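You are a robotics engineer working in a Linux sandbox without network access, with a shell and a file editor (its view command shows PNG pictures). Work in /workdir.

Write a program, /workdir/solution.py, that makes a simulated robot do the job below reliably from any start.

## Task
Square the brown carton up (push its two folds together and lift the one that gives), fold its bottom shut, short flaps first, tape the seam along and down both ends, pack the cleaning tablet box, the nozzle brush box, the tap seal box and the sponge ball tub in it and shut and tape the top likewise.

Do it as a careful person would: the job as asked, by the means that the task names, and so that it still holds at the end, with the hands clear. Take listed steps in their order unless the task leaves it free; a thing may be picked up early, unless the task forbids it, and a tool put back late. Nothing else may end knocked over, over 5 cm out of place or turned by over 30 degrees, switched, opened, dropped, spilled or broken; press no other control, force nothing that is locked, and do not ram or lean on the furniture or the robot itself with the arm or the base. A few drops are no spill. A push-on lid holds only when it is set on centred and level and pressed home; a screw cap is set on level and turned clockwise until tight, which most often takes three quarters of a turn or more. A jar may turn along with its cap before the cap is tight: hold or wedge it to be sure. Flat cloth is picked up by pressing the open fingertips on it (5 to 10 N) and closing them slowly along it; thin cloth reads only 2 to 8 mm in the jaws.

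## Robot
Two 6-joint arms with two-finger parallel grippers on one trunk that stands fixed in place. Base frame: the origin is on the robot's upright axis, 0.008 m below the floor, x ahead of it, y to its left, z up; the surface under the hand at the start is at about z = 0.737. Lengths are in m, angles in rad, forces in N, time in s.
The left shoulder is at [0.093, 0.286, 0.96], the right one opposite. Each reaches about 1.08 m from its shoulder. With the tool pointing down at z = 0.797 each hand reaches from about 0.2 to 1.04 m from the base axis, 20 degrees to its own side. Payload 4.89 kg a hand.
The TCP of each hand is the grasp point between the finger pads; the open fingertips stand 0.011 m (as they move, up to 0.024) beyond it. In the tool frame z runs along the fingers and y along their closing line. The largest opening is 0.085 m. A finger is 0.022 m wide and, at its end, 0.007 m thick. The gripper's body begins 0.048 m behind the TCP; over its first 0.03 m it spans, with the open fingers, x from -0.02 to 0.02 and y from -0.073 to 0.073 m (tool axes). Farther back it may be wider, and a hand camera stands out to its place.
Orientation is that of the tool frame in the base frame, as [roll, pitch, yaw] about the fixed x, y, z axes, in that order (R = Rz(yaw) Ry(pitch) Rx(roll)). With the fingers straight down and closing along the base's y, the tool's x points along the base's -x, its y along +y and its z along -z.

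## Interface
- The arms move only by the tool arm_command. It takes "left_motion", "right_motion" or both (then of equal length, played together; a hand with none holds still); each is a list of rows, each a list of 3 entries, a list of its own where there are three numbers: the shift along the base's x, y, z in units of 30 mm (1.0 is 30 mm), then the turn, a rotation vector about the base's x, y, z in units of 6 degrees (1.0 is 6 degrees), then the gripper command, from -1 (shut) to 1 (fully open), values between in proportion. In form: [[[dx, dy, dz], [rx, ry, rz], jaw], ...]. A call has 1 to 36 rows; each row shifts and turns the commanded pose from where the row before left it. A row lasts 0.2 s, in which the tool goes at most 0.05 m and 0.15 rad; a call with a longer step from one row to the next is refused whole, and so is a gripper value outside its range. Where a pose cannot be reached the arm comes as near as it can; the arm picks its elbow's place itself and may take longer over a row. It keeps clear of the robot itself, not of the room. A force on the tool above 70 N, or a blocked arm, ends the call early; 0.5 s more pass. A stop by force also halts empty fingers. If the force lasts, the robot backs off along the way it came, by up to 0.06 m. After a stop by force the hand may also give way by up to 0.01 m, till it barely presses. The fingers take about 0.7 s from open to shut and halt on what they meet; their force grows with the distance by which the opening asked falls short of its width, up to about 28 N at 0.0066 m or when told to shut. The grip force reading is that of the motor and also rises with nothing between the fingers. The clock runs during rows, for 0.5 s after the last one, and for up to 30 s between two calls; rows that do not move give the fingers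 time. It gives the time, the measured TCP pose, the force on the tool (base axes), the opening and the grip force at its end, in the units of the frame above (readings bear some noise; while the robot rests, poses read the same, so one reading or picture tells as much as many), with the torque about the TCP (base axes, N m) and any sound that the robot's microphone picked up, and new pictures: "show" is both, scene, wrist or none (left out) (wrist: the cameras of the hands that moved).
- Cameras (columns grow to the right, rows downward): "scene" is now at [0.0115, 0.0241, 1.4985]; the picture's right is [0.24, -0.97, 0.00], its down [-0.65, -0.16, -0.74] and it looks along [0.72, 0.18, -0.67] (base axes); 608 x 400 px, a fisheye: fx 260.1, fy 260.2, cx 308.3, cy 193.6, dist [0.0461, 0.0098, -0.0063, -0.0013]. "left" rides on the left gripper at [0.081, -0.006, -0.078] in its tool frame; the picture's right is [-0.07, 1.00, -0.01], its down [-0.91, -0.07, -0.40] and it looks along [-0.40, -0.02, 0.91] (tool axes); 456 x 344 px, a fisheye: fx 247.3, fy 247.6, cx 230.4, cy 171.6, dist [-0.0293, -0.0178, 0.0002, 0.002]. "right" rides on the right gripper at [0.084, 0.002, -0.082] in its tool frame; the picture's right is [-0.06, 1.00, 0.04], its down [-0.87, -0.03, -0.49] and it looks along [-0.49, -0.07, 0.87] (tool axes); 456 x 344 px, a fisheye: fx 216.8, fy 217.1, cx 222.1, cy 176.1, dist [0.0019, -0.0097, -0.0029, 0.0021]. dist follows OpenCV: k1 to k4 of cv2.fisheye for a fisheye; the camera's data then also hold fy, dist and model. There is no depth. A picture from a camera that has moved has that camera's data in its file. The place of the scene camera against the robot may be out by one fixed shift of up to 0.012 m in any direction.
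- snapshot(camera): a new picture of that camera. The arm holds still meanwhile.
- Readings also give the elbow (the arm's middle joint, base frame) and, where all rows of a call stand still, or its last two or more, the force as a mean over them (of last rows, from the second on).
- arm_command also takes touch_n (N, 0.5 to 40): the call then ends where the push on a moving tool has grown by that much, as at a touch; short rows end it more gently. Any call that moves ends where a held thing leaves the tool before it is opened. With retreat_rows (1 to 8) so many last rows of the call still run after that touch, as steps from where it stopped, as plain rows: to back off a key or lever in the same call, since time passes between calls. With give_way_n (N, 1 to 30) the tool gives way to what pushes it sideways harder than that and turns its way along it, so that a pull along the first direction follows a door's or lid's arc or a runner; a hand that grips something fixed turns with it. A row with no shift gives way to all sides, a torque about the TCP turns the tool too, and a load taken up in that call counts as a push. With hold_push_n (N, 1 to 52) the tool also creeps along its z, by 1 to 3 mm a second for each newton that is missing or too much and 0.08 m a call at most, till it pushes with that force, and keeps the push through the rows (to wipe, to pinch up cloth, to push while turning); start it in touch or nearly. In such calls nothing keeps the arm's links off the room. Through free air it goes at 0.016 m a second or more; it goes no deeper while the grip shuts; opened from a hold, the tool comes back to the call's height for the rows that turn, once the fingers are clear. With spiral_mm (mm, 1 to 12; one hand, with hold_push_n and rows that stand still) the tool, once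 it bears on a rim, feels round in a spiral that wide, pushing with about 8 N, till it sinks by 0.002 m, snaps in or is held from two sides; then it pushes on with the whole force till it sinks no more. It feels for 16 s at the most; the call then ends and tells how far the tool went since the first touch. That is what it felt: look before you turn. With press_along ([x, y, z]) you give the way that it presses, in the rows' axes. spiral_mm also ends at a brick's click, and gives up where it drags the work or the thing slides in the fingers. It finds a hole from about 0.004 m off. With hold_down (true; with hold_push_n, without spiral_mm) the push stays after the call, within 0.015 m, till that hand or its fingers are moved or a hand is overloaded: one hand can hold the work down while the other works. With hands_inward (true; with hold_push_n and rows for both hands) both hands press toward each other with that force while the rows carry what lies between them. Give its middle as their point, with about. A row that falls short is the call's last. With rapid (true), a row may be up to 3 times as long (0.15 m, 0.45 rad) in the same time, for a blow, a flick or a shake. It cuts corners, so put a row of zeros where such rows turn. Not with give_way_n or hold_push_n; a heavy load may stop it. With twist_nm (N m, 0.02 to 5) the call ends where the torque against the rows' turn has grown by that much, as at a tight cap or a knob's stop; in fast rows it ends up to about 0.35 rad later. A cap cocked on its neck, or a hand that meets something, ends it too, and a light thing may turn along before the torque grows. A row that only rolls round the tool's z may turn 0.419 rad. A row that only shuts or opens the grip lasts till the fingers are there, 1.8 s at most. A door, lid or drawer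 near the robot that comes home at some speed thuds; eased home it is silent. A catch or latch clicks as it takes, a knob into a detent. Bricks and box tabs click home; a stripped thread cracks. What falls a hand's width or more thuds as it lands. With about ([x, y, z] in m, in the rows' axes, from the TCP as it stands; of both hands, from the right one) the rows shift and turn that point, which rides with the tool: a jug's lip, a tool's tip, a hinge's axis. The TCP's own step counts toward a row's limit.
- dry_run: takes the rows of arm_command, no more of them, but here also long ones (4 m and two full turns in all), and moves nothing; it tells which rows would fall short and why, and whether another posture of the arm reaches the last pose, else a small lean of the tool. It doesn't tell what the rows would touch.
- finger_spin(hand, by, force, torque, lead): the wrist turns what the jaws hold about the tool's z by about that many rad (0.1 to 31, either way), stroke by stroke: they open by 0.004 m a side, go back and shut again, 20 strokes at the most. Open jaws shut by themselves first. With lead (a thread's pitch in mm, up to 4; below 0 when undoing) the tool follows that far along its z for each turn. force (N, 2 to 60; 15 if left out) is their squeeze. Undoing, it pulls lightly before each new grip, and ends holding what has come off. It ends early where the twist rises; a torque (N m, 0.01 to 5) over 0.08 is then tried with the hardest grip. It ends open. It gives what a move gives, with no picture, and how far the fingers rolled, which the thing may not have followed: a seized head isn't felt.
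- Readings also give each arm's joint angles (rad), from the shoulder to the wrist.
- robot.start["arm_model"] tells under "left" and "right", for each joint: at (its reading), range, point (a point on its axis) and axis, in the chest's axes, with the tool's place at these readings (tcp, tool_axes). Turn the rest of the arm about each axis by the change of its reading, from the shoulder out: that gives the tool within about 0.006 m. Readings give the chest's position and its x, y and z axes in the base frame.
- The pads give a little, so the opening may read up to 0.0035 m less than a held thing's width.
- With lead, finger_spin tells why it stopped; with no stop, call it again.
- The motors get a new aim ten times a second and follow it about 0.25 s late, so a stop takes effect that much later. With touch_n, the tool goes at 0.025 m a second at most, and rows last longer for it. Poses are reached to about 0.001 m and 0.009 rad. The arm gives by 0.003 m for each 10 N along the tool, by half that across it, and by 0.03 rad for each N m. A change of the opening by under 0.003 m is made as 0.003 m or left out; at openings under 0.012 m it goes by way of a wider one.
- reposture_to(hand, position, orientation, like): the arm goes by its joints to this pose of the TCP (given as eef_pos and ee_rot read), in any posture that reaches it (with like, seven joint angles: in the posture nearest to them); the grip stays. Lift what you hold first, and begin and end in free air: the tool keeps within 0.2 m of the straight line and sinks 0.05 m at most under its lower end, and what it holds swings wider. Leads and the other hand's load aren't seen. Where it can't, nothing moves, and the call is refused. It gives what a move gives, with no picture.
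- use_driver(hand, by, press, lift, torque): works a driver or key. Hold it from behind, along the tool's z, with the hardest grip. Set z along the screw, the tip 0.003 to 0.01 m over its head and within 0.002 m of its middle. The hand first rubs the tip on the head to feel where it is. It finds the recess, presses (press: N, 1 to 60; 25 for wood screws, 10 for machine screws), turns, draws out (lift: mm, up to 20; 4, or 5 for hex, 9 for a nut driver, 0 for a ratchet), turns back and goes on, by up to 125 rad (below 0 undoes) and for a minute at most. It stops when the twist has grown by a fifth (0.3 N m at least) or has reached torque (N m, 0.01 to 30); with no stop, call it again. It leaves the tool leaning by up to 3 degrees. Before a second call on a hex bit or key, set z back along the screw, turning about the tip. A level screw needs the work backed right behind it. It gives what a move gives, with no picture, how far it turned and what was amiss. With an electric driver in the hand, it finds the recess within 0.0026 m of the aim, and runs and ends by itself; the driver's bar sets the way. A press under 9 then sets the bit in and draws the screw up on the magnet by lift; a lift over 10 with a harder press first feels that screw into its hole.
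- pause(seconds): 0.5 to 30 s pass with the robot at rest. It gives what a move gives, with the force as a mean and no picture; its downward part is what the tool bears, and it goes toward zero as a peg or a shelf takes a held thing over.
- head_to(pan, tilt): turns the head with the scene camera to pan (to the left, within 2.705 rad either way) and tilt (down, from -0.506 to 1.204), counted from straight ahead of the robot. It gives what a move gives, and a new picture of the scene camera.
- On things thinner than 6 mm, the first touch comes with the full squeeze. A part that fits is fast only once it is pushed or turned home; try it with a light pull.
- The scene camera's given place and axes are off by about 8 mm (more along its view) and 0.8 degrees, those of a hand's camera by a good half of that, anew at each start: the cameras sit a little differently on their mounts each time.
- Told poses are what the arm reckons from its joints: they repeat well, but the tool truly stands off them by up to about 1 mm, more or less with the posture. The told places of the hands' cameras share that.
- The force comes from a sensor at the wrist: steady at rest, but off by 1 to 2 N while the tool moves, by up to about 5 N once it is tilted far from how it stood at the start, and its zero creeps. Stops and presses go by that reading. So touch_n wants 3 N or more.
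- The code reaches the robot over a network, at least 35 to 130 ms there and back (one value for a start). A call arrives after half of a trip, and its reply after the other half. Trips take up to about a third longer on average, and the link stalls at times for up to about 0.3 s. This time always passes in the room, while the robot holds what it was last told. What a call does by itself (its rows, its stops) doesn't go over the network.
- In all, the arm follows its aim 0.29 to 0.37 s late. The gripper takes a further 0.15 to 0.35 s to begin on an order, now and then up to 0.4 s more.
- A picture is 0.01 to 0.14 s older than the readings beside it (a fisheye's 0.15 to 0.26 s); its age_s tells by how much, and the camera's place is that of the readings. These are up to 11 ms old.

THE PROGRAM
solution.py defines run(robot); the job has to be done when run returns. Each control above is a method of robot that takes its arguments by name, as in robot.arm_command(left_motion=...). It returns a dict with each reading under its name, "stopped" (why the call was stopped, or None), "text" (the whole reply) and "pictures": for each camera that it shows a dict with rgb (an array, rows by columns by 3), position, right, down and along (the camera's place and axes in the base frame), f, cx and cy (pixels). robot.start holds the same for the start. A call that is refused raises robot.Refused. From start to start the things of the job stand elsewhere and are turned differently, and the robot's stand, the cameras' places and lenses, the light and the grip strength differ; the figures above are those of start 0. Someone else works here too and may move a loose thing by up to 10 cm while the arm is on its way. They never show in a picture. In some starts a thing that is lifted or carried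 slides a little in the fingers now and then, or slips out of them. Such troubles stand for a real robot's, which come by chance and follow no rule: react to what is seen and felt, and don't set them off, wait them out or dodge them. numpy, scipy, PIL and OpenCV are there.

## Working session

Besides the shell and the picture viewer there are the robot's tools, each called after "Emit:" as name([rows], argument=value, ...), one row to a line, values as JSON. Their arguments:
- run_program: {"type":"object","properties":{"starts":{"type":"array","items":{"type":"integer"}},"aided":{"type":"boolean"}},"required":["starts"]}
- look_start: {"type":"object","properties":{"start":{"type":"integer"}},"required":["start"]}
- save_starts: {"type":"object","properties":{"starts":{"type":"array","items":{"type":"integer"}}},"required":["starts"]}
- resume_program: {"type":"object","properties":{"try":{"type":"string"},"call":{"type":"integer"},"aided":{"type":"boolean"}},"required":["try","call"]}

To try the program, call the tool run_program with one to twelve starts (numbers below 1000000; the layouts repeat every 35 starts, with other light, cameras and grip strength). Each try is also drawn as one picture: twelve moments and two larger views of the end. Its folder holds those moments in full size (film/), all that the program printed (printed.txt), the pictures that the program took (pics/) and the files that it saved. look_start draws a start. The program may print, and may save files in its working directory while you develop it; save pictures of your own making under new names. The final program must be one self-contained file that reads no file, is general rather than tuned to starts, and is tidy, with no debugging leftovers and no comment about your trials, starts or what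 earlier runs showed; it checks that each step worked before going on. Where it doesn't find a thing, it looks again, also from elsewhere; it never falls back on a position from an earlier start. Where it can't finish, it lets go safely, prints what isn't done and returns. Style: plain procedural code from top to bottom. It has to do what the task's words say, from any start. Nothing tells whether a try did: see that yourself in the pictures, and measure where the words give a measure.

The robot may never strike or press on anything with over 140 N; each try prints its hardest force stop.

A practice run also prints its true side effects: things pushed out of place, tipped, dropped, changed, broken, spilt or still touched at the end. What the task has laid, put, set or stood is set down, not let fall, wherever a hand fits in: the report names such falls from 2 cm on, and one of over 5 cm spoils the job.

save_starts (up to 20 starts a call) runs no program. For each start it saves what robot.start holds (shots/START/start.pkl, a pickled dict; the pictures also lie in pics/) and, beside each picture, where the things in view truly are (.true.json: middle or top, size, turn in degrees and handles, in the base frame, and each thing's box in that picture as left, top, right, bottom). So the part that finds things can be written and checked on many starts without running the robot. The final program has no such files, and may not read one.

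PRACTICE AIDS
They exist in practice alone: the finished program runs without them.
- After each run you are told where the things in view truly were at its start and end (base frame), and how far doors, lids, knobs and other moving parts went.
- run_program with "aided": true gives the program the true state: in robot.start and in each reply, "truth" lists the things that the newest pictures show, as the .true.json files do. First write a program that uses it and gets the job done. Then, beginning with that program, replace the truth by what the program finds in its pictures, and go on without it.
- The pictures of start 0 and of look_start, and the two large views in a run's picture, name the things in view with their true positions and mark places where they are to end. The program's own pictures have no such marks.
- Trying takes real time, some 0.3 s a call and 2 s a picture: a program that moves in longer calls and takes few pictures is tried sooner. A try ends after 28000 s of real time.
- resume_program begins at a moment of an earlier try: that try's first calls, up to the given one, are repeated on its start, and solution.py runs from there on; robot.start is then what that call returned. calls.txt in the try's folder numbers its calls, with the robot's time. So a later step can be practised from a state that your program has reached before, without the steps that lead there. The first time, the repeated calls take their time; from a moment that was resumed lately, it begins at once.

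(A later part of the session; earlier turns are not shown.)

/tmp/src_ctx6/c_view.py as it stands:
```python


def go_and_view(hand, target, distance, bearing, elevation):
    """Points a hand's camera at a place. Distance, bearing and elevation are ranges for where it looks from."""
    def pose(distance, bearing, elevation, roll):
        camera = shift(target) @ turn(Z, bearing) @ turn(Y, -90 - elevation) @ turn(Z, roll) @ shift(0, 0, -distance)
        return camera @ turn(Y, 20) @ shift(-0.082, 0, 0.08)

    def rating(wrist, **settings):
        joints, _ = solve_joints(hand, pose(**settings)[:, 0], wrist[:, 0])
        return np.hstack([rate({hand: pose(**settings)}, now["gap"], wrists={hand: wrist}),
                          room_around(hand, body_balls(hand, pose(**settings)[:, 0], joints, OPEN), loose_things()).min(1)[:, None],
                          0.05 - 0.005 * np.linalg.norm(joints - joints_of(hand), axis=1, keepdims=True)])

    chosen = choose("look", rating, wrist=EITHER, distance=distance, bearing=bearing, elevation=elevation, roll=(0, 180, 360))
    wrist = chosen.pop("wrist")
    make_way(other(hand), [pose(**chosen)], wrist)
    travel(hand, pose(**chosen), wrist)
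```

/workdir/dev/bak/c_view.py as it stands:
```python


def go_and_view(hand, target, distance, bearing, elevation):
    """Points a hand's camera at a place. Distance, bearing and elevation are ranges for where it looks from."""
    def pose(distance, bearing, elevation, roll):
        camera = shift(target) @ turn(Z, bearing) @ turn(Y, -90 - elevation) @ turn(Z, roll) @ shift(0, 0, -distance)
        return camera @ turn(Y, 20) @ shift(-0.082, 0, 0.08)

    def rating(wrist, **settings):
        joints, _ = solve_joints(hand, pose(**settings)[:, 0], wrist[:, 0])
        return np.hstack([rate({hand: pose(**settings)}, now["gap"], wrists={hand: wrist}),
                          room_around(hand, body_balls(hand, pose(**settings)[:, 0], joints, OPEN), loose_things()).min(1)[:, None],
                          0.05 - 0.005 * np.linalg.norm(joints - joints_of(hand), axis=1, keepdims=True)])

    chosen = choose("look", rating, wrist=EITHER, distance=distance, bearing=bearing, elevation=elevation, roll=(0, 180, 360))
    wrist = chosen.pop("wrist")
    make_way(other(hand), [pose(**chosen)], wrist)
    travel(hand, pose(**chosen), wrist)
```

```bash
cd /workdir && cat src/c_track.py src/c_view.py src/d_carry.py
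```

```text
# ---------------------------------------------------------------- seeing the things

BORNE_OUT = 0.5
# Red over green and green over blue, as logarithms and against the table top.
COLOURS = {"grey": (0.02, 0.01), "olive": (-0.02, 0.27), "brown": (0.16, 0.22), "orange": (0.42, 0.45), "yellow": (0.1, 0.58),
           "red": (0.6, 0.03), "blue": (-0.25, -0.4), "green": (-0.45, 0.27)}
PAINTS = {"carton": ("brown", "orange"), "gun": ("orange", "red"),
          SEALS: ("red",), TABLETS: ("blue",), TUB: ("yellow",), BRUSHES: ("green",)}
CELL = 0.005
TABLE_GRID = np.stack(np.meshgrid(np.arange(-0.12, 0.7, CELL), np.arange(-0.05, TABLE_WIDTH, CELL), [0.0]), -1)[:, :, 0]


def room_model(table):
    return blocks(table, [(0, 0, -0.002), PARTITION_LOW], [(TABLE_DEPTH, TABLE_WIDTH, 0), PARTITION_HIGH])


def scenery_for(name):
    """The blocks of the room and of all things but this one."""
    poses = {thing: place_of(thing) for thing in now["things"]}
    if now["held"]:
        poses[now["held"]["name"]] = measured(now["held"]["hand"]) @ now["load"][now["held"]["hand"]][0]
    return np.concatenate([room_model(now["table"])]
                          + [pose @ model_of(thing, now["shapes"][thing]) for thing, pose in poses.items() if thing != name])


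def slid(pose, values):
    """A pose shifted over the table, along and across its x axis, by two values and turned on the spot by a third."""
    level = frame(pose[:3, 3], Z, pose[:3, 0])
    return level @ shift(*values[:2], 0) @ turn(Z, values[2]) @ inverse(level) @ pose


def nudge(values):
    return stepped(np.eye(4), values[:3], values[3:6])


def varied(name, pose, shape, values):
    """A thing that rests on the table, slid by three values and changed in shape by the others: its pose, shape and model."""
    pose = slid(pose, values)
    shape = shape * (1 + values[[3, 3, -1]]) if name in GOODS else shape + values[3:]
    model = model_of(name, shape)
    pose[2, 3] += now["table"][2, 3] - (pose[2, 3] - GUN_HEIGHT if name == "gun" else corners(pose @ model)[..., 2].min())
    return pose, shape, pose @ model


def track(name, pictures, guesses):
    """Fits a thing from each guess at its pose and shape, and notes the best fit. Returns whether the pictures bear it out."""
    def fit_from(pose, shape):
        spreads = np.r_[0.012, 0.012, 0 if name == TUB else 6, [0.04] * (1 + (name == TUB)) if name in GOODS else 0 * shape]
        if name == "carton":
            spreads[3] = 5 * (shape[0] > 10)
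            spreads[3 + flaps(np.sign(pose[2, 1]), False)[0]:][:4] = 5 * abs(pose[2, 1])
        values, support = fit(pictures, lambda v, picture: into_camera(picture) @ varied(name, pose, shape, v)[2], spreads, scenery)
        return support[:2].min(), *varied(name, pose, shape, values)[:2]

    scenery = scenery_for(name)
    expected = place_of(name)[:3, :3] if name in now["things"] else 0
    support, pose, shape = max((fit_from(*guess) for guess in guesses), key=lambda found: found[0] + 0.005 * (found[1][:3, :3] * expected).sum())
    now["support"] = support
    if support > BORNE_OUT:
        now["shapes"][name] = shape
        note(name, pose)
    return support > BORNE_OUT


def colour_map(name, pictures, heights):
    """For each cell of the table, how much of the space above it the pictures show in a thing's colours."""
    shown, seen = 0.0, 1.0
    for picture in pictures:
        top, *layers = [apply(into_camera(picture) @ now["table"], TABLE_GRID + height * Z) for height in (0, *heights)]
        tones = sample(picture, picture["tones"], top)[0][in_sight(picture, top) & (TABLE_GRID >= 0).all(-1)]
        if len(tones) < 1000:
            continue
        hues = -np.diff(picture["tones"] - np.median(tones[tones.sum(1) >= np.median(tones.sum(1))], 0))
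        nearest = np.argmin([np.linalg.norm(hues - hue, axis=-1) for hue in COLOURS.values()], 0)
        painted = np.isin(list(COLOURS), PAINTS[name])[nearest].astype(np.float32)
        for pixels, inside in zip(*project(picture, corners(into_camera(picture) @ scenery_for(name)[2:]))):
            if inside.any():
                cv2.fillConvexPoly(painted, cv2.convexHull(np.rint(pixels).astype(np.int32)), 0)
        for layer in layers:
            visible = in_sight(picture, layer)
            shown, seen = shown + visible * (sample(picture, painted, layer)[0] - 0.2), seen + visible
    return shown / seen


def locate(name, pictures, rest, shape):
    """Guesses at where a thing that rests in this way is: where its footprint best covers its colours, for a few headings."""
    points = corners(rest @ model_of(name, shape))
    evidence = colour_map(name, pictures, np.ptp(points[..., 2]) * vec(0.2, 0.5, 0.8))
    reach, found = round(np.linalg.norm(points, axis=-1).max() / CELL) + 5, []
    for yaw in range(0, 360, 6):
        footprint = np.zeros((2 * reach + 1,) * 2)
        for block in apply(turn(Z, yaw), points)[..., :2]:
            cv2.fillConvexPoly(footprint, cv2.convexHull(np.rint(block / CELL + reach).astype(np.int32)), 1)
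        rim = cv2.dilate(footprint, np.ones((9, 9))) - footprint
        cover = cv2.filter2D(evidence, -1, footprint / footprint.sum() - 0.5 * rim / rim.sum(), borderType=cv2.BORDER_REPLICATE)
        found.append((cover.max(), *TABLE_GRID.reshape(-1, 3)[cover.argmax(), :2], yaw))
    guesses = []
    while len(guesses) < 4:
        _, x, y, yaw = max(found)
        guesses.append((on_table(x, y, yaw) @ rest, shape))
        found = [place for place in found if abs(wrap(place[3] - yaw)) > 15]
    return guesses


def find(name, pictures):
    """Looks for a thing all over the table. Returns whether it was found."""
    shape = now["shapes"][name]
    rests = turn(X, [0, 90, -90] if name == "carton" and shape[0] > 10 else [0])
    return track(name, pictures, [guess for rest in rests for guess in locate(name, pictures, rest, shape)])


# ---------------------------------------------------------------- the room and the cameras' mounts

def likely_poses(pictures, model, origin, xs, ys, yaws):
    """The few poses, out of a grid of them, at which a model's edges best follow edges in the pictures."""
    places = np.stack(np.meshgrid(xs, ys, [0.0]), -1).reshape(-1, 3)
    scores = np.zeros((len(yaws), len(places)))
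    for picture in pictures:
        smooth, view = cv2.GaussianBlur(picture["tones"], (0, 0), 2.5), into_camera(picture) @ origin
        for row, yaw in enumerate(yaws):
            seen = view @ shift(places.mean(0)) @ turn(Z, yaw) @ model
            owner, spots, across, _ = outline(seen, seen[:0], 0.02)
            points = (seen[owner] @ spots)[:, :3, 0] + ((places - places.mean(0)) @ view[:3, :3].T)[:, None]
            pixel = np.linalg.norm(points, axis=-1, keepdims=True) / picture["f"]
            here, inside = sample(picture, smooth, points)
            steep, flat = (np.linalg.norm(sample(picture, smooth, points + pixel * way)[0] - here, axis=-1)
                           for way in (across, np.cross(unit(points), across)))
            scores[row] += (inside * np.maximum(steep - 2 * flat, 0) / (steep + 0.015)).sum(1)
    return [origin @ shift(places[scores[row].argmax()]) @ turn(Z, yaws[row]) for row in np.argsort(-scores.max(1))[:5]]


def fit_table(pictures, guesses):
    """Fits the table and the partition beside it, and notes the best fit."""
    def fit_from(guess):
        values, support = fit(pictures, lambda v, picture: into_camera(picture) @ room_model(slid(guess, v)),
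                              vec(0.015, 0.015, 1.5), np.zeros((0, 4, 4)))
        return support.mean(), slid(guess, values)

    now["support"], now["table"] = max(map(fit_from, guesses), key=lambda found: found[0])


def find_table(pictures):
    fit_table(pictures, likely_poses(pictures, room_model(np.eye(4)), shift(0, 0, TABLE_HEIGHT),
                                     np.arange(0.05, 0.55, 0.02), np.arange(-0.55, 0.15, 0.02), np.arange(-80, 20, 2.5)))


def find_leaflet(pictures):
    poses = likely_poses(pictures, model_of("leaflet", None), now["table"],
                         np.arange(0.35, 0.68, 0.01), np.arange(0.2, 0.65, 0.01), np.arange(-33, 34, 3))
    return track("leaflet", pictures, [(pose, vec()) for pose in poses])


def calibrate(pictures, cameras, height_spread=0.0):
    """Fits how these cameras sit on their mounts, together with the flat carton's place, its way round and its height."""
    def mounts(values):
        return {**now["mounts"], **{camera: nudge(values[6 * k + 4:]) for k, camera in enumerate(cameras)}}

    def carton(values):
        return shift(0, 0, values[3]) @ slid(place_of("carton"), values)

    def as_seen(values, picture):
        return inverse(picture["told"] @ mounts(values)[picture["camera"]]) @ carton(values) @ model

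    def fit_from(values):
        for scale, free in ((2, 0), (1, 1), (0.5, 1)):
            spreads = np.r_[scale * vec(0.008, 0.008, 1.5, height_spread), free * mount_spreads]
            change, support = fit(pictures, lambda v, picture: as_seen(values + v, picture), spreads, room_model(now["table"] @ shift(0, 0, -0.03)))
            values = values + change
        return support[4:].mean(), values

    model = model_of("carton", now["shapes"]["carton"])
    mount_spreads = np.repeat([(0.01, 0.011) if camera == "scene" else (0.005, 0.006) for camera in cameras], 3)
    fits = [fit_from(np.r_[0, 0, yaw, 0, 0 * mount_spreads]) for yaw in (0, 180)]
    now["support"] = [round(float(found[0]), 2) for found in fits]
    support, values = max(fits, key=lambda found: found[0])
    if support < BORNE_OUT:
        raise RuntimeError("the pictures do not agree on the carton")
    now["mounts"], now["table"] = mounts(values), shift(0, 0, values[3]) @ now["table"]
    note("carton", carton(values))


# ---------------------------------------------------------------- looking

def go_and_view(hands, target, **ranges):
    """Points the camera of one of these hands at a place. Returns that hand.

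    The ranges are for the distance, bearing and elevation that it looks from, and for the way that the hand faces."""
    def pose(distance, bearing, elevation, facing):
        camera = shift(target) @ turn(Z, bearing) @ turn(Y, -90 - elevation) @ turn(Z, bearing - facing) @ shift(0, 0, -distance)
        return camera @ turn(Y, 20) @ shift(-0.082, 0, 0.08)

    def rating(hand, poses):
        joints, _ = solve_joints(hand, poses[:, 0])
        room = room_around(hand, body_balls(hand, poses[:, 0], joints, OPEN), loose_things()).min(1, keepdims=True)
        return np.hstack([rate({hand: poses}, now["gap"]), room - 0.015,
                          0.05 - 0.005 * np.linalg.norm(joints - joints_of(hand), axis=1, keepdims=True)])

    plans = {hand: search(lambda **settings: rating(hand, pose(**settings)), **ranges) for hand in hands}
    hand = max(hands, key=lambda hand: plans[hand][1])
    chosen, spare = plans[hand]
    if spare < ROOM_NEEDED:
        raise RuntimeError("there is no room to take a look")
    make_way(other(hand), [pose(**chosen)])
    travel(hand, pose(**chosen))
    return hand


def feel_table():
    """Finds the table's height by touching the flat carton on it."""
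    height = table_place("carton")[3]

    def route(spin):
        return fingertips_at(shift(apply(place_of("carton"), vec(0.02, 0, height))) @ shift(0, 0, vec(0.06, 0.02, -0.025)), 0, 0, spin)

    now["gap"]["left"] = 0
    with leaving_out("carton"):
        poses = route(**choose("touch the carton", lambda spin: rate({"left": route(spin)[:, :2]}, now["gap"]), spin=(-180, 0, 180)))
    poses = arrive("carton", {"left": poses})["left"]
    play({"left": poses[:2]}, speed=0.05)
    free = feel("left")
    if not play({"left": poses[2:]}, speed=0.007, touch_n=4):
        raise RuntimeError("the left hand does not meet the carton")
    press("left", -Z, 4, 0.0003, free, 0.006)
    rise = shift(0, 0, measured("left")[2, 3] - fingertip(0) - 2 * height - now["table"][2, 3])
    now["table"] = rise @ now["table"]
    note("carton", rise @ place_of("carton"))
    play({"left": poses[:1]}, speed=0.08)


def survey():
    """Finds the table, the cameras' true places and all the things."""
    find_table(take_pictures("scene"))
    sight = apply(now["table"], vec(0.2, TABLE_WIDTH / 2, 0)) - now["robot"].start["pictures"]["scene"]["position"]
    now["robot"].head_to(pan=math.atan2(sight[1], sight[0]), tilt=min(math.asin(-unit(sight)[2]), 1.1))
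    now["things"] = {"leaflet": (on_table(0.6, 0.42, 0), [(vec(-0.2, -0.33, 0), vec(0.15, 0.33, 0.27))])}
    if not find("carton", take_pictures("scene")):
        search_for("carton")
    pictures = []
    for hand in HANDS:
        for facing, distance in ((-110, 0.27), (0, 0.42), (110, 0.27)):
            facing = SIDE[hand] * (facing - 90)
            go_and_view([hand], place_of("carton")[:3, 3], distance=distance + vec(-0.05, 0, 0.05), elevation=(55, 65, 85),
                        bearing=facing + vec(90, 180, 270), facing=facing + vec(-30, 0, 30))
            pictures += take_pictures(hand)
        if hand == "left":
            calibrate(pictures + take_pictures("scene"), ("scene", "left"), 0.006)
            feel_table()
    pictures += clear_view()
    calibrate(pictures, CAMERAS)
    fit_table(pictures, [now["table"]])
    find_leaflet(pictures)
    for name in ("gun", *GOODS):
        if not find(name, pictures):
            search_for(name)
    now["gun's place"] = table_place("gun")[:3]


def clear_view():
    """Takes both hands off the table. Returns a picture of the scene."""
    for hand in HANDS:
        make_way(hand, [aim(other(hand))])
    return take_pictures("scene")


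def search_for(name):
    """Looks for a thing with the scene camera and a hand's: where its colours show, and then from all over the table."""
    for spot in (None, (0.2, 0.6), (0.2, 0.25), (0.35, 0.6), (0.35, 0.25)):
        pictures = clear_view()
        evidence = cv2.GaussianBlur(colour_map(name, pictures, [0.015]), (0, 0), 4 if name in GOODS else 10)
        x, y = spot or np.clip(TABLE_GRID.reshape(-1, 3)[evidence.argmax(), :2], (0.05, 0.15), (0.35, 0.7))
        hand = go_and_view(HANDS, apply(now["table"], vec(x, y, 0)), distance=(0.38 if name == "carton" else 0.25, 0.38, 0.5),
                           elevation=(50, 75, 90), bearing=(0, 180, 360), facing=(-180, 0, 180))
        if find(name, pictures + take_pictures(hand)):
            return
    raise RuntimeError(f"the {name} is nowhere to be seen")


def see(name, *shapes):
    """Sees anew where a thing is and what shape it has, which may also be about one of these."""
    near = [hand for hand in HANDS if np.linalg.norm(aim(hand)[:3, 3] - place_of(name)[:3, 3]) < 0.4]
    if not track(name, take_pictures("scene", *near), [(place_of(name), shape) for shape in (now["shapes"][name], *shapes)]):
        if now["held"]:
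            raise RuntimeError(f"the {name} has moved")
        search_for(name)


def see_off_table(name, pose, hand):
    """Where a thing is that should be at this pose near a hand, or None if it is not there."""
    model = model_of(name, now["shapes"][name])
    values, support = fit(take_pictures(hand), lambda v, picture: into_camera(picture) @ pose @ nudge(v) @ model,
                          np.repeat([0.005, 0.05], 3), scenery_for(name))
    now["support"] = support[:2].min()
    return pose @ nudge(values) if support[:2].min() > 0.7 * BORNE_OUT else None


# ---------------------------------------------------------------- gripping and carrying

STAND_OFF = shift(0, 0, -0.06)
WAY_IN = np.array([STAND_OFF, np.eye(4)])
OVER_FLAPS = 0.21


def look_again(name):
    """Looks at a thing that the hands have come to. Returns the small move from where it was thought to be to where it is."""
    expected, aims = place_of(name), dict(now["aim"])
    see(name)
    if not lies_near(place_of(name), expected, 0.02, 10) or not all(lies_near(aim(hand), aims[hand], 0.01, 5) for hand in HANDS):
        raise RuntimeError(f"the {name} has moved")
    return place_of(name) @ inverse(expected)


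def arrive(name, routes):
    """Takes the hands to where their routes for a thing begin. Returns these routes for where the thing then is."""
    if len(routes) == 2:
        travel_both({hand: route[0] for hand, route in routes.items()})
    else:
        (hand, route), = routes.items()
        make_way(other(hand), route)
        travel(hand, route[0])
    moved = look_again(name)
    return {hand: moved @ route for hand, route in routes.items()}


def balls_for(low, high, radius):
    """A grid of balls that fills a box."""
    steps = [np.linspace(a + radius * 0.7, b - radius * 0.7, math.ceil((b - a) / radius / 2.6) + (b - a < 2.6 * radius))
             for a, b in zip(low, high)]
    middles = np.stack(np.meshgrid(*steps), -1).reshape(-1, 3)
    return np.column_stack([middles, np.full(len(middles), radius)])


def plan_move(name, grip_and_goal, gap, **ranges):
    """The hand, the grip and the goal that leave most room for moving a thing, and that room."""
    def rate_hand(hand, grip, goal):
        taking, putting = place_of(name) @ grip @ WAY_IN, goal @ grip @ WAY_IN[[0, 1, 1]]
        putting[:, 2, 2, 3] = np.maximum(putting[:, 2, 2, 3], now["table"][2, 3] + OVER_FLAPS + 0.025)
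        swing = np.linalg.norm(solve_joints(hand, taking[:, 0])[0] - solve_joints(hand, putting[:, 0])[0], axis=1, keepdims=True)
        with leaving_out("carton"):
            at_goal = rate({hand: putting}, {hand: gap})
        return np.hstack([rate({hand: taking}, {hand: gap}), at_goal, 0.05 - 0.005 * swing])

    def rating(side, **settings):
        return np.where(side < 0, *[rate_hand(hand, *grip_and_goal(**settings)) for hand in HANDS])

    with leaving_out(name):
        chosen, spare = search(rating, side=EITHER, **ranges)
    return hand_on(chosen.pop("side")), *grip_and_goal(**chosen), spare


def close_on(name, hand, width):
    """Shuts the jaws on a thing of that width; on the goods step by step, and only till they hold."""
    set_gaps(**{hand: width + 0.001 if name in GOODS else 0})
    while squeeze(hand) < 7 and now["gap"][hand] > max(width - 0.01, 0.004):
        set_gaps(**{hand: now["gap"][hand] - 0.003})
    if squeeze(hand) < 7 or abs(opening(hand) - width) > min(0.007, 0.8 * width):
        raise RuntimeError(f"the {hand} hand has missed the {name}")


def take(name, hand, grip, gap, width, balls):
    now["gap"][hand] = gap
    play(arrive(name, {hand: place_of(name) @ grip @ WAY_IN}), speed=0.07)
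    close_on(name, hand, width)
    origin, _ = now["things"].pop(name)
    now["held"] = dict(name=name, hand=hand, origin=origin, width=opening(hand))
    now["load"][hand] = inverse(grip), balls
    play({hand: [shift(0, 0, 0.05) @ aim(hand)]}, speed=0.1)


def still_held():
    return opening(now["held"]["hand"]) > 0.5 * now["held"]["width"] and squeeze(now["held"]["hand"]) > 3


def carry(goal):
    hand = now["held"]["hand"]
    travel(hand, goal @ inverse(now["load"][hand][0]), speed=0.2, spin=0.6)
    if not still_held():
        raise RuntimeError(f"the {now['held']['name']} has slipped out of the fingers")


def release(pose):
    """Opens the jaws and notes that what they held is now about there."""
    held, now["held"] = now["held"], None
    now["load"][held["hand"]] = None
    note(held["name"], pose)
    set_gaps(**{held["hand"]: held["width"] + (0.01 if held["name"] in GOODS else 0.027)})


def put(goal, rise=0.05):
    """Carries the held thing to above its goal, lowers it till it stands and leaves it there."""
    hand = now["held"]["hand"]
    pose = goal @ inverse(now["load"][hand][0])
    carry(shift(0, 0, rise) @ goal)
    if not play({hand: [shift(0, 0, 0.008) @ pose]}, speed=0.05, touch_n=9):
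        play({hand: [shift(0, 0, -0.001) @ pose]}, speed=0.008, touch_n=7)
    if not lies_near(aim(hand), pose, 0.025, 5):
        play({hand: [shift(0, 0, rise) @ pose]}, speed=0.05)
        raise RuntimeError(f"something is in the way of the {now['held']['name']}")
    release(goal)
    play({hand: [aim(hand) @ STAND_OFF]}, speed=0.08)


# ---------------------------------------------------------------- sliding

LEANING = dict(lean_x=(-50, 0, 50), lean_y=(-50, 0, 50), spin=(-180, 0, 180))


def sliding(name, x, y, yaw):
    """The poses of a thing on its straight way over the table to a place."""
    first_x, first_y, first_yaw, height = table_place(name)
    share = np.linspace(0, 1, 7)
    return on_table(first_x + (x - first_x) * share, first_y + (y - first_y) * share,
                    first_yaw + wrap(yaw - first_yaw) * share, height)


def fingertips_at(point, lean_x, lean_y, spin, gap=0.0):
    """The hand with its fingertips at a point (a shift), its wrist leaning along x and y and its camera at spin from x."""
    return point @ turn(X, -lean_y) @ turn(Y, lean_x) @ turn(Z, spin) @ DOWN @ shift(0, 0, -fingertip(gap))


def dragging(way, spot, lean_x, lean_y, spin):
    """The shut hand's route down onto a spot on a thing, along with it and up again."""
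    pose = fingertips_at(np.eye(4), lean_x, lean_y, spin)
    corner = (pose[..., :3, :2] @ (np.tanh(10 * pose[..., 2, :2]) * FINGERTIPS)[..., None])[..., 0]
    points = apply(way, spot)[..., [0, *range(7), 6], :] + np.outer([0.06, *[0] * 7, 0.06], Z)
    return shift(points + corner) @ pose


def drag(name, routes, newtons):
    """Presses fingertips on a thing and draws it over the table."""
    now["gap"].update(dict.fromkeys(routes, 0))
    routes = arrive(name, routes)
    free = {hand: feel(hand) for hand in routes}
    play({hand: [route[0], shift(0, 0, 0.004) @ route[1]] for hand, route in routes.items()}, speed=0.05)
    for hand, route in routes.items():
        route[:, 2, 3] += 0.004 - press(hand, -Z, newtons, 0.00035, free[hand], 0.018)
    play({hand: route[2:] for hand, route in routes.items()}, speed=0.05)


def note_slid(name, way):
    note(name, way[-1] @ inverse(way[0]) @ place_of(name))
    see(name)


def room_along(way, balls):
    """How far a sliding thing stays from the others at each moment; at first it may be as close as it lies."""
    room = np.min([box_distance(apply(way, balls[:, :3]), *box) - balls[:, 3] for box in loose_things() + furniture()[1:3]], (0, -1))
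    return ROOM_NEEDED + 3 * room + np.maximum(0.03 - 3 * room[..., :1], 0) * np.linspace(1, 0, 7)
```

```bash
cd /workdir && cat src/e_turn.py src/f_fold.py src/z_run.py
```

```text
# ---------------------------------------------------------------- squaring

SQUARING = dict(twist=EITHER, camera=EITHER, sway=(0, 0, 30))


def lifting_hand(place, angle, push, clear, twist, camera, sway):
    """The open right hand with one finger at the fold that gives and the other one clear above the upper wall."""
    lean, spin = 14, np.interp(angle, [14, 38], [90, 0])
    z = 2 * BOARD + WIDTH * sin(angle) + clear - OPEN * sin(lean) + 0.016 * sin(sway) * cos(spin)
    below = BOARD + WIDTH * sin(angle) - BOARD * cos(angle) - z
    x = (np.interp(angle, [20, 80], [-WIDTH / 2, 0]) + LENGTH / 2 + WIDTH * cos(angle) + BOARD * sin(angle) - push
         + FINGERTIPS[0] * sin(spin) - below * np.minimum(sin(lean) / cos(lean) * cos(spin), cos(angle) / sin(angle)))
    finger = shift(x, -0.015 * sin(spin), z) @ turn(X, -twist * sway) @ turn(Z, twist * spin)
    return place @ fingertips_at(finger @ shift(OPEN / 2 * vec(-cos(lean), 0, sin(lean))), lean, 0, 90 * camera, OPEN)


def stopping_hand(place, angle, push, rise):
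    """The left hand with the sides of its fingers against the fold that stays on the table."""
    lean, up = np.interp(angle, [55, 102], [3, 26]), np.interp(angle, [65, 90], [0, 0.05])
    x = np.interp(angle, [20, 80], [-WIDTH / 2, 0]) - LENGTH / 2 - BOARD * sin(angle) + up * cos(angle) + push
    z = 0.0005 + 2 * FINGERTIPS[0] * sin(np.minimum(lean, 13)) + up * sin(angle) + rise
    return place @ fingertips_at(shift(x, 0, z), -lean, 0, 180, 0.05) @ shift(FINGERTIPS[0], 0, 0)


def squaring_routes(place, **settings):
    """Both hands come down (2 poses), push and lift (5), open the carton (13) and bend it too far (4); the right comes back (6)."""
    opening_up = np.r_[np.linspace(18, 38, 5), np.linspace(46, 102, 8)]
    angle = np.r_[2, 2, 2, 4.3, 4.3, 7, 14, opening_up, 111, 119, 127, 135.5, 128, 118, 106, 96, 88, 85]
    push = np.r_[-10, -10, 4, 4, 14, 13, 6, np.interp(opening_up, [14, 40], [5, 1]), [-2] * 10] / 1000
    clear = np.r_[100, [11.5] * 5, 9, np.interp(opening_up, [14, 45, 92, 102], [9, 4, 2, -3]), [-1] * 4, 0, 0, 1, 4, 10, 60] / 1000
    left = stopping_hand(place, np.r_[angle[:20], 102, 102], np.r_[push[:20], -0.02, -0.07], np.r_[0.09, [0] * 19, 0.01, 0.14])
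    return {"left": left, "right": lifting_hand(place, angle, push, clear, **settings)}


def rate_squaring(place, **settings):
    routes, gaps = squaring_routes(place, **settings), {"left": 0.05, "right": OPEN}
    moments = [0, 1, 6, 8, 9, 10, 11, 14, 17, 19]
    return np.hstack([rate({"left": routes["left"][..., moments + [20, 21], :, :], "right": routes["right"][:, moments + [19, 19]]}, gaps),
                      rate({"right": routes["right"][:, [23, 29]]}, gaps)])


def slide_flat_carton():
    """Draws the flat carton with two fingertips to where both hands have room to square it."""
    x, y, yaw, height = table_place("carton")
    balls = balls_for(*now["things"]["carton"][1][0], 0.012) * vec(1, 1, 0, 0.7)
    balls = balls[(np.abs(balls[:, :2]) > 0.95 * balls[:, :2].max(0)).any(1)][::2]

    def rate_place(x, y, yaw, **settings):
        return np.hstack([rate_squaring(on_table(x, y, yaw), **settings), room_along(sliding("carton", x, y, yaw), balls)])

    def routes(across, **leans):
        return {hand: dragging(way @ turn(Z, across), vec(0.105 * side, 0, height), *(leans[hand + part] for part in LEANING))
                for hand, side in SIDE.items()}

    with leaving_out("carton"):
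        goal, _ = search(rate_place, x=(0.1, x, 0.3), y=(0.3, y, 0.52), yaw=(-112, -90, -68), **SQUARING)
        way = sliding("carton", goal["x"], goal["y"], goal["yaw"])
        chosen = choose("slide the carton", lambda **settings: rate(routes(**settings), dict.fromkeys(HANDS, 0)),
                        across=(-60, 0, 60), **{hand + part: span for hand in HANDS for part, span in LEANING.items()})
    drag("carton", routes(**chosen), 10)
    note_slid("carton", way)


def square_up():
    """Pushes the two folds together, lifts the one that gives and bends the corners on until they stay square."""
    def plan():
        place = on_table(*table_place("carton")[:3])
        with leaving_out("carton"):
            chosen, spare = search(lambda **settings: rate_squaring(place, **settings), **SQUARING)
        return squaring_routes(place, **chosen), spare

    for wanted in (0.028, 0.018):
        if abs(wrap(table_place("carton")[2] + 90)) > 28 or plan()[1] < wanted:
            slide_flat_carton()
    routes, spare = plan()
    if spare < ROOM_NEEDED:
        raise RuntimeError("there is no room to square the carton")
    now["gap"].update(left=0.05, right=OPEN)
    left, right = arrive("carton", routes).values()
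    for first, last, speed in ((0, 2, 0.06), (2, 5, 0.03), (5, 7, 0.015)):
        play({"left": left[first:last], "right": right[first:last]}, speed)
    if play({"left": left[7:12], "right": right[7:12]}, speed=0.06, touch_n=20):
        play({"left": left[[1, 0]], "right": right[[1, 0]]}, speed=0.04)
        raise RuntimeError("the fold does not give")
    play({"left": left[12:20], "right": right[12:20]}, speed=0.06)
    play({"left": left[20:]})
    note_folds(0, 102)
    make_way("left", right[20:24])
    play({"right": right[20:24]}, speed=0.06)
    now["robot"].pause(seconds=12)
    play({"right": right[24:]}, speed=0.06)
    note_folds(0, 92)
    note("carton", on_table(*table_place("carton")[:3], HALF[2]))
    see("carton")
    if abs(folds(0) - 90) > 15:
        raise RuntimeError("the carton does not stay square")


# ---------------------------------------------------------------- turning the carton

def carry_to_stand(end):
    """Takes the carton by a long flap of one end and stands it at the work place with that end up."""
    (low, high), = now["things"]["carton"][1]
    hinges = carton_boards(now["shapes"]["carton"])[0][3 + flaps(end, False)[0]:]

    def grip_and_goal(long, second, along, slant, camera, about):
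        grip = (hinges[2 * (long > 0) + (second > 0)] @ shift(along, FLAP - 0.006, 0) @ turn(Z, slant)
                @ frame((0, 0, 0), -Y, X) @ turn(Z, 90 - 90 * camera))
        return grip, now["stand"] @ turn(Z, 90 - 90 * about) @ shift(0, 0, high[1] if end == BOTTOM else -low[1]) @ turn(X, 90 * end)

    hand, grip, goal, spare = plan_move("carton", grip_and_goal, 0.04, long=EITHER, second=EITHER, camera=EITHER,
                                        about=EITHER, along=(-0.04, 0, 0.04), slant=(-50, 0, 50))
    if spare < ROOM_NEEDED:
        raise RuntimeError("there is no room to stand the carton up")
    make_way(other(hand), [place_of("carton") @ grip @ STAND_OFF, goal @ grip @ STAND_OFF])
    take("carton", hand, grip, 0.04, BOARD, balls_for(low, high, 0.025))
    put(goal)
    see("carton")


def clamp_and_move(way, tipped):
    """Both hands clamp the standing carton by its ends and take the line between them along a way, tipping it by these angles."""
    moments = [0, 0, *range(len(way)), -1, -1]
    way, tipped = shift(0, 0, np.r_[0.09, np.zeros(len(way) + 2), 0.1]) @ way[moments], tipped[moments]
    apart = np.r_[0.02, 0.02, [-0.003] * (len(way) - 4), 0.02, 0.02]
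    spans = {"_rock": (-60, -tipped[-1] / 3, 30), "_lean": (20, 25, 60), "_camera": EITHER}

    def routes(**settings):
        poses = {}
        for hand, side in SIDE.items():
            rock, lean, camera = (settings[hand + part] for part in spans)
            point = way @ shift(side * (HALF[0] + apart + FINGERTIPS[0] * cos(lean)), 0, 0)
            poses[hand] = fingertips_at(point, side * lean, rock + np.minimum(tipped, 55), 90 - 90 * side * camera, 0.01)
        return poses

    def rating(**settings):
        return rate(routes(**settings), now["gap"], work=[(way @ turn(X, -tipped) @ clamped, *now["things"]["carton"][1][0])])

    now["gap"].update(left=0.01, right=0.01)
    clamped = inverse(way[1]) @ place_of("carton")
    with leaving_out("carton"):
        chosen = choose("clamp the carton", rating, **{hand + part: span for hand in HANDS for part, span in spans.items()})
    play(arrive("carton", routes(**chosen)), speed=0.05, spin=0.3)
    note("carton", way[-2] @ turn(X, -tipped[-1]) @ clamped)
    see("carton")


def lay_down():
    """Tips the carton off its flaps onto its side; once it is past its balance, the table turns it between the fingers."""
    angles = vec(0, 0, 20, 38, 55, 66, 78, 90)
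    z = 0.115 * cos(angles) + HALF[2] * sin(angles) + vec(0, 0.012, 0.012, 0.01, 0, 0, 0, -0.002)
    y = np.interp(angles, [0, 55, 66, 90], [0, -0.04, -0.018, -0.015])
    clamp_and_move(lid_frame() @ shift(0, y, z - HALF[1] - SHUT), angles)


def slide_carton(goal, tolerance=0.012):
    """Slides the standing carton to a place on the table, unless it is there."""
    def middle():
        return lid_frame() @ shift(0, 0, -SHUT)

    goal = goal @ shift(0, 0, table_place("carton")[3])
    for distance in (tolerance, 2 * tolerance):
        if not lies_near(middle(), goal, distance, 400 * tolerance):
            clamp_and_move(np.array([blend(middle(), goal, share) for share in np.linspace(0, 1, 5)]), np.zeros(5))
    if not lies_near(middle(), goal, 0.025, 8):
        raise RuntimeError("the carton does not stand where it should")


def stand_up(end, tolerance=0.012):
    """Sees to it that the carton stands at the work place with this end up."""
    if place_of("carton")[2, 1] * end < -0.9:
        slide_carton(now["stand"])
        lay_down()
    if place_of("carton")[2, 1] * end < 0.9:
        carry_to_stand(end)
    if place_of("carton")[2, 1] * end < 0.9:
        raise RuntimeError("the carton has fallen over")
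    slide_carton(now["stand"], tolerance)


# ---------------------------------------------------------------- folding

FOLDING = {"swap": EITHER, **{hand + part: span for hand in HANDS for part, span in (
    ("_x0", (-15, 15, 35)), ("_x1", (-15, 15, 35)), ("_y0", (-20, 0, 20)), ("_y1", (-25, 0, 25)), ("_spin", (-100, 0, 100)))}}
SET = 0.58  # The share of a bend that a crease keeps.


def walls(lid, long_top):
    """The carton's four sides as boxes, the long ones up to a height over the lid."""
    half = [vec(HALF[0], BOARD / 2, 0), vec(BOARD / 2, HALF[2], 0)]
    return [(lid @ shift(sign * middle), -size - HEIGHT * Z, size + top * Z) for sign in (1, -1)
            for middle, size, top in zip((Y * (WIDTH + BOARD) / 2, X * (LENGTH + BOARD) / 2), half, (long_top, 0))]


def folding_routes(lid, long, first, angle, swap, **leans):
    """For two opposite flaps, each hand's way down behind its flap (2 poses), round with it (7) and off it again (3).

    The fingers sweep from the first angle to the other one. They slide toward the hinge, which presses the carton down."""
    hinge, depth = (WIDTH / 2, BOARD) if long else (LENGTH / 2, 2 * BOARD)
    way = np.sign(angle)
    angles = np.r_[first, np.linspace(first, angle, 8), 0.75 * angle, 0.45 * angle, 0.45 * angle]
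    radius = np.interp(way * angles, [-25, 0, 60], [0.067, 0.063, 0.055])
    off = BOARD * (way > 0) + np.r_[np.zeros(10), 0.006, 0.006]
    heights = np.r_[0.1, (radius * cos(angles))[1:-1], 0.09] - depth
    folded = np.clip(way * angles / 90, 0, 1)
    poses = {}
    for hand, side in SIDE.items():
        out = side * np.asarray(swap)[..., None] * (Y if long else X)
        first_x, last_x, first_y, last_y, spin = (leans[hand + part] for part in ("_x0", "_x1", "_y0", "_y1", "_spin"))
        pose = fingertips_at(np.eye(4), side * (first_x + (last_x - first_x) * folded),
                             first_y + (last_y - first_y) * folded, spin + 90 - 90 * side)
        normal = cos(angles)[:, None] * out + np.outer(sin(angles), Z)
        corner = np.abs((normal[..., None, :] @ pose[..., :3, :2])[..., 0, :]) @ FINGERTIPS
        point = (hinge - radius * sin(angles))[:, None] * out + np.outer(heights, Z)
        poses[hand] = lid @ shift(point + way * (off + corner)[..., None] * normal) @ pose
    return poses


def fold_pair(end, long, angle, seconds):
    """Bends two opposite flaps at once, so that their pushes cancel, and holds them until the creases have set."""
    lid, way = lid_frame(), np.sign(angle)
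    first = way * ((way * folds(flaps(end, long))).min() - 22)
    sides = walls(lid, FLAP - BOARD if not long and folds(flaps(end, True)).max() > -12 else 0)

    def rating(**settings):
        return rate(folding_routes(lid, long, first, angle, **settings), now["gap"], work=sides)

    now["gap"].update(left=0, right=0)
    with leaving_out("carton"):
        chosen = choose("fold the flaps", rating, **FOLDING)
    poses = arrive("carton", folding_routes(lid, long, first, angle, **chosen))
    if play({hand: route[:6] for hand, route in poses.items()}, speed=0.07, touch_n=22):
        play({hand: route[:1] for hand, route in poses.items()}, speed=0.07)
        raise RuntimeError("the flaps are jammed")
    play({hand: route[6:9] for hand, route in poses.items()}, speed=0.07)
    now["robot"].pause(seconds=seconds)
    play({hand: route[9:] for hand, route in poses.items()}, speed=0.07)
    check_folds(flaps(end, long), SET * angle)


def check_folds(which, angle):
    before = now["shapes"]["carton"]
    note_folds(which, angle)
    see("carton", before, *[with_folds(flap, before[flap]) for flap in which])
    if np.abs(folds(which) - angle).max() > 20:
        raise RuntimeError("a flap has not stayed folded")


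def fold_bottom():
    """The long flaps only pass over short ones that lie level, so these are bent well into the carton first."""
    stand_up(BOTTOM)
    if folds(flaps(BOTTOM, True)).max() < 25:
        if folds(flaps(BOTTOM, False)).min() < 30:
            fold_pair(BOTTOM, False, 100, 0.5)
        fold_pair(BOTTOM, False, 154, 14)
    fold_pair(BOTTOM, True, 92, 12)


def fold_long_over_goods():
    """Over the goods the short flaps spring up, so the right hand holds both down until the left has shut a long one on them."""
    lid, first = lid_frame(), folds(flaps(TOP, True)).min() - 22

    def routes(aside, lean, camera, **settings):
        side = settings["swap"]
        return (fingertips_at(lid @ shift(0, side * aside, vec(0.1, -0.022)), 0, side * lean, 90 * camera, OPEN),
                *folding_routes(lid, True, first, 93, **settings).values())

    def rating(**settings):
        astride, left, right = routes(**settings)
        flared = lid @ shift(0, settings["swap"] * HALF[2], 0) @ turn(X, -15 * settings["swap"]), -HALF[0] * X, vec(HALF[0], 0, FLAP)
        return np.hstack([rate({"left": left[:, [*range(9), 8]], "right": astride[:, [0, *[1] * 8, 0]]},
                               {"left": 0, "right": OPEN}, work=[flared, *walls(lid, 0)]),
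                          rate({"left": left[:, [8] * 9 + [9, 10, 11]], "right": right}, {"left": 0, "right": 0})])

    with leaving_out("carton"):
        chosen = choose("shut the top", rating, aside=(0.025, 0.032, 0.04), lean=(-10, 0, 25), camera=EITHER, **FOLDING)
    astride, left, right = routes(**chosen)
    now["gap"].update(left=0, right=OPEN)
    left, right = arrive("carton", {"left": left, "right": np.concatenate([astride, right])}).values()
    astride, right = right[:2], right[2:]
    if play({"right": astride}, speed=0.06, touch_n=16) or play({"left": left[:6]}, speed=0.07, touch_n=22):
        play({"left": left[:1], "right": astride[:1]}, speed=0.07)
        raise RuntimeError("the flaps are jammed")
    play({"left": left[6:9]}, speed=0.07)
    play({"right": astride[:1]}, speed=0.08)
    now["gap"]["right"] = 0
    travel("right", right[0])
    play({"right": right[1:9]}, speed=0.07)
    now["robot"].pause(seconds=12)
    play({"left": left[9:], "right": right[9:]}, speed=0.07)
    note_folds(flaps(TOP, False), 87)
    check_folds(flaps(TOP, True), SET * 90)


def fold_top():
    stand_up(TOP)
    if folds(flaps(TOP, True)).max() < 25:
        fold_pair(TOP, False, 114, 14)
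        fold_long_over_goods()
    else:
        fold_pair(TOP, True, 92, 12)


# ---------------------------------------------------------------- the job

def let_go():
    """After a mishap: puts down what a hand holds and takes both hands up."""
    now["aim"] = {hand: measured(hand) for hand in HANDS}
    for hand in HANDS:
        if not now["load"][hand]:
            set_gaps(**{hand: min(opening(hand) + 0.01, OPEN)})
        if measured(hand)[2, 3] < now["table"][2, 3] + 0.25:
            play({hand: [aim(hand) @ shift(0, 0, -0.04)]}, speed=0.05)
    if now["held"] and still_held():
        put(now["held"]["origin"])
    elif now["held"]:
        name = now["held"]["name"]
        release(now["held"]["origin"])
        see(name)


def steps():
    return [("finding the things", survey),
            ("laying out the work", lay_out_work),
            ("laying the tape gun ready", lambda: slide_gun(*now["gun's rest"])),
            ("squaring the carton", square_up),
            ("standing it bottom up", lambda: stand_up(BOTTOM)),
            ("folding the bottom", fold_bottom),
            ("taping the bottom", lambda: tape_seam(BOTTOM)),
            ("turning the carton over", lambda: stand_up(TOP)),
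            *[("packing the goods", pack_next)] * len(GOODS),
            ("folding the top", fold_top),
            ("taping the top", lambda: tape_seam(TOP)),
            ("putting the tape gun back", put_gun_back),
            ("taking the hands away", clear_view)]


def attempt(what, step):
    """Tries a step, again after a mishap. Returns whether it worked."""
    for count in range(4):
        try:
            if count:
                let_go()
            step()
            return True
        except (RuntimeError, now["robot"].Refused) as trouble:
            print(f"Trouble while {what}: {trouble}")
    return False


def run(robot):
    begin(robot)
    waiting = steps()
    while waiting and attempt(*waiting[0]):
        waiting.pop(0)
    if waiting:
        attempt("letting go", let_go)
        print("Not done: " + ", ".join(dict(waiting)))
    else:
        print("The carton is packed and taped.")
```

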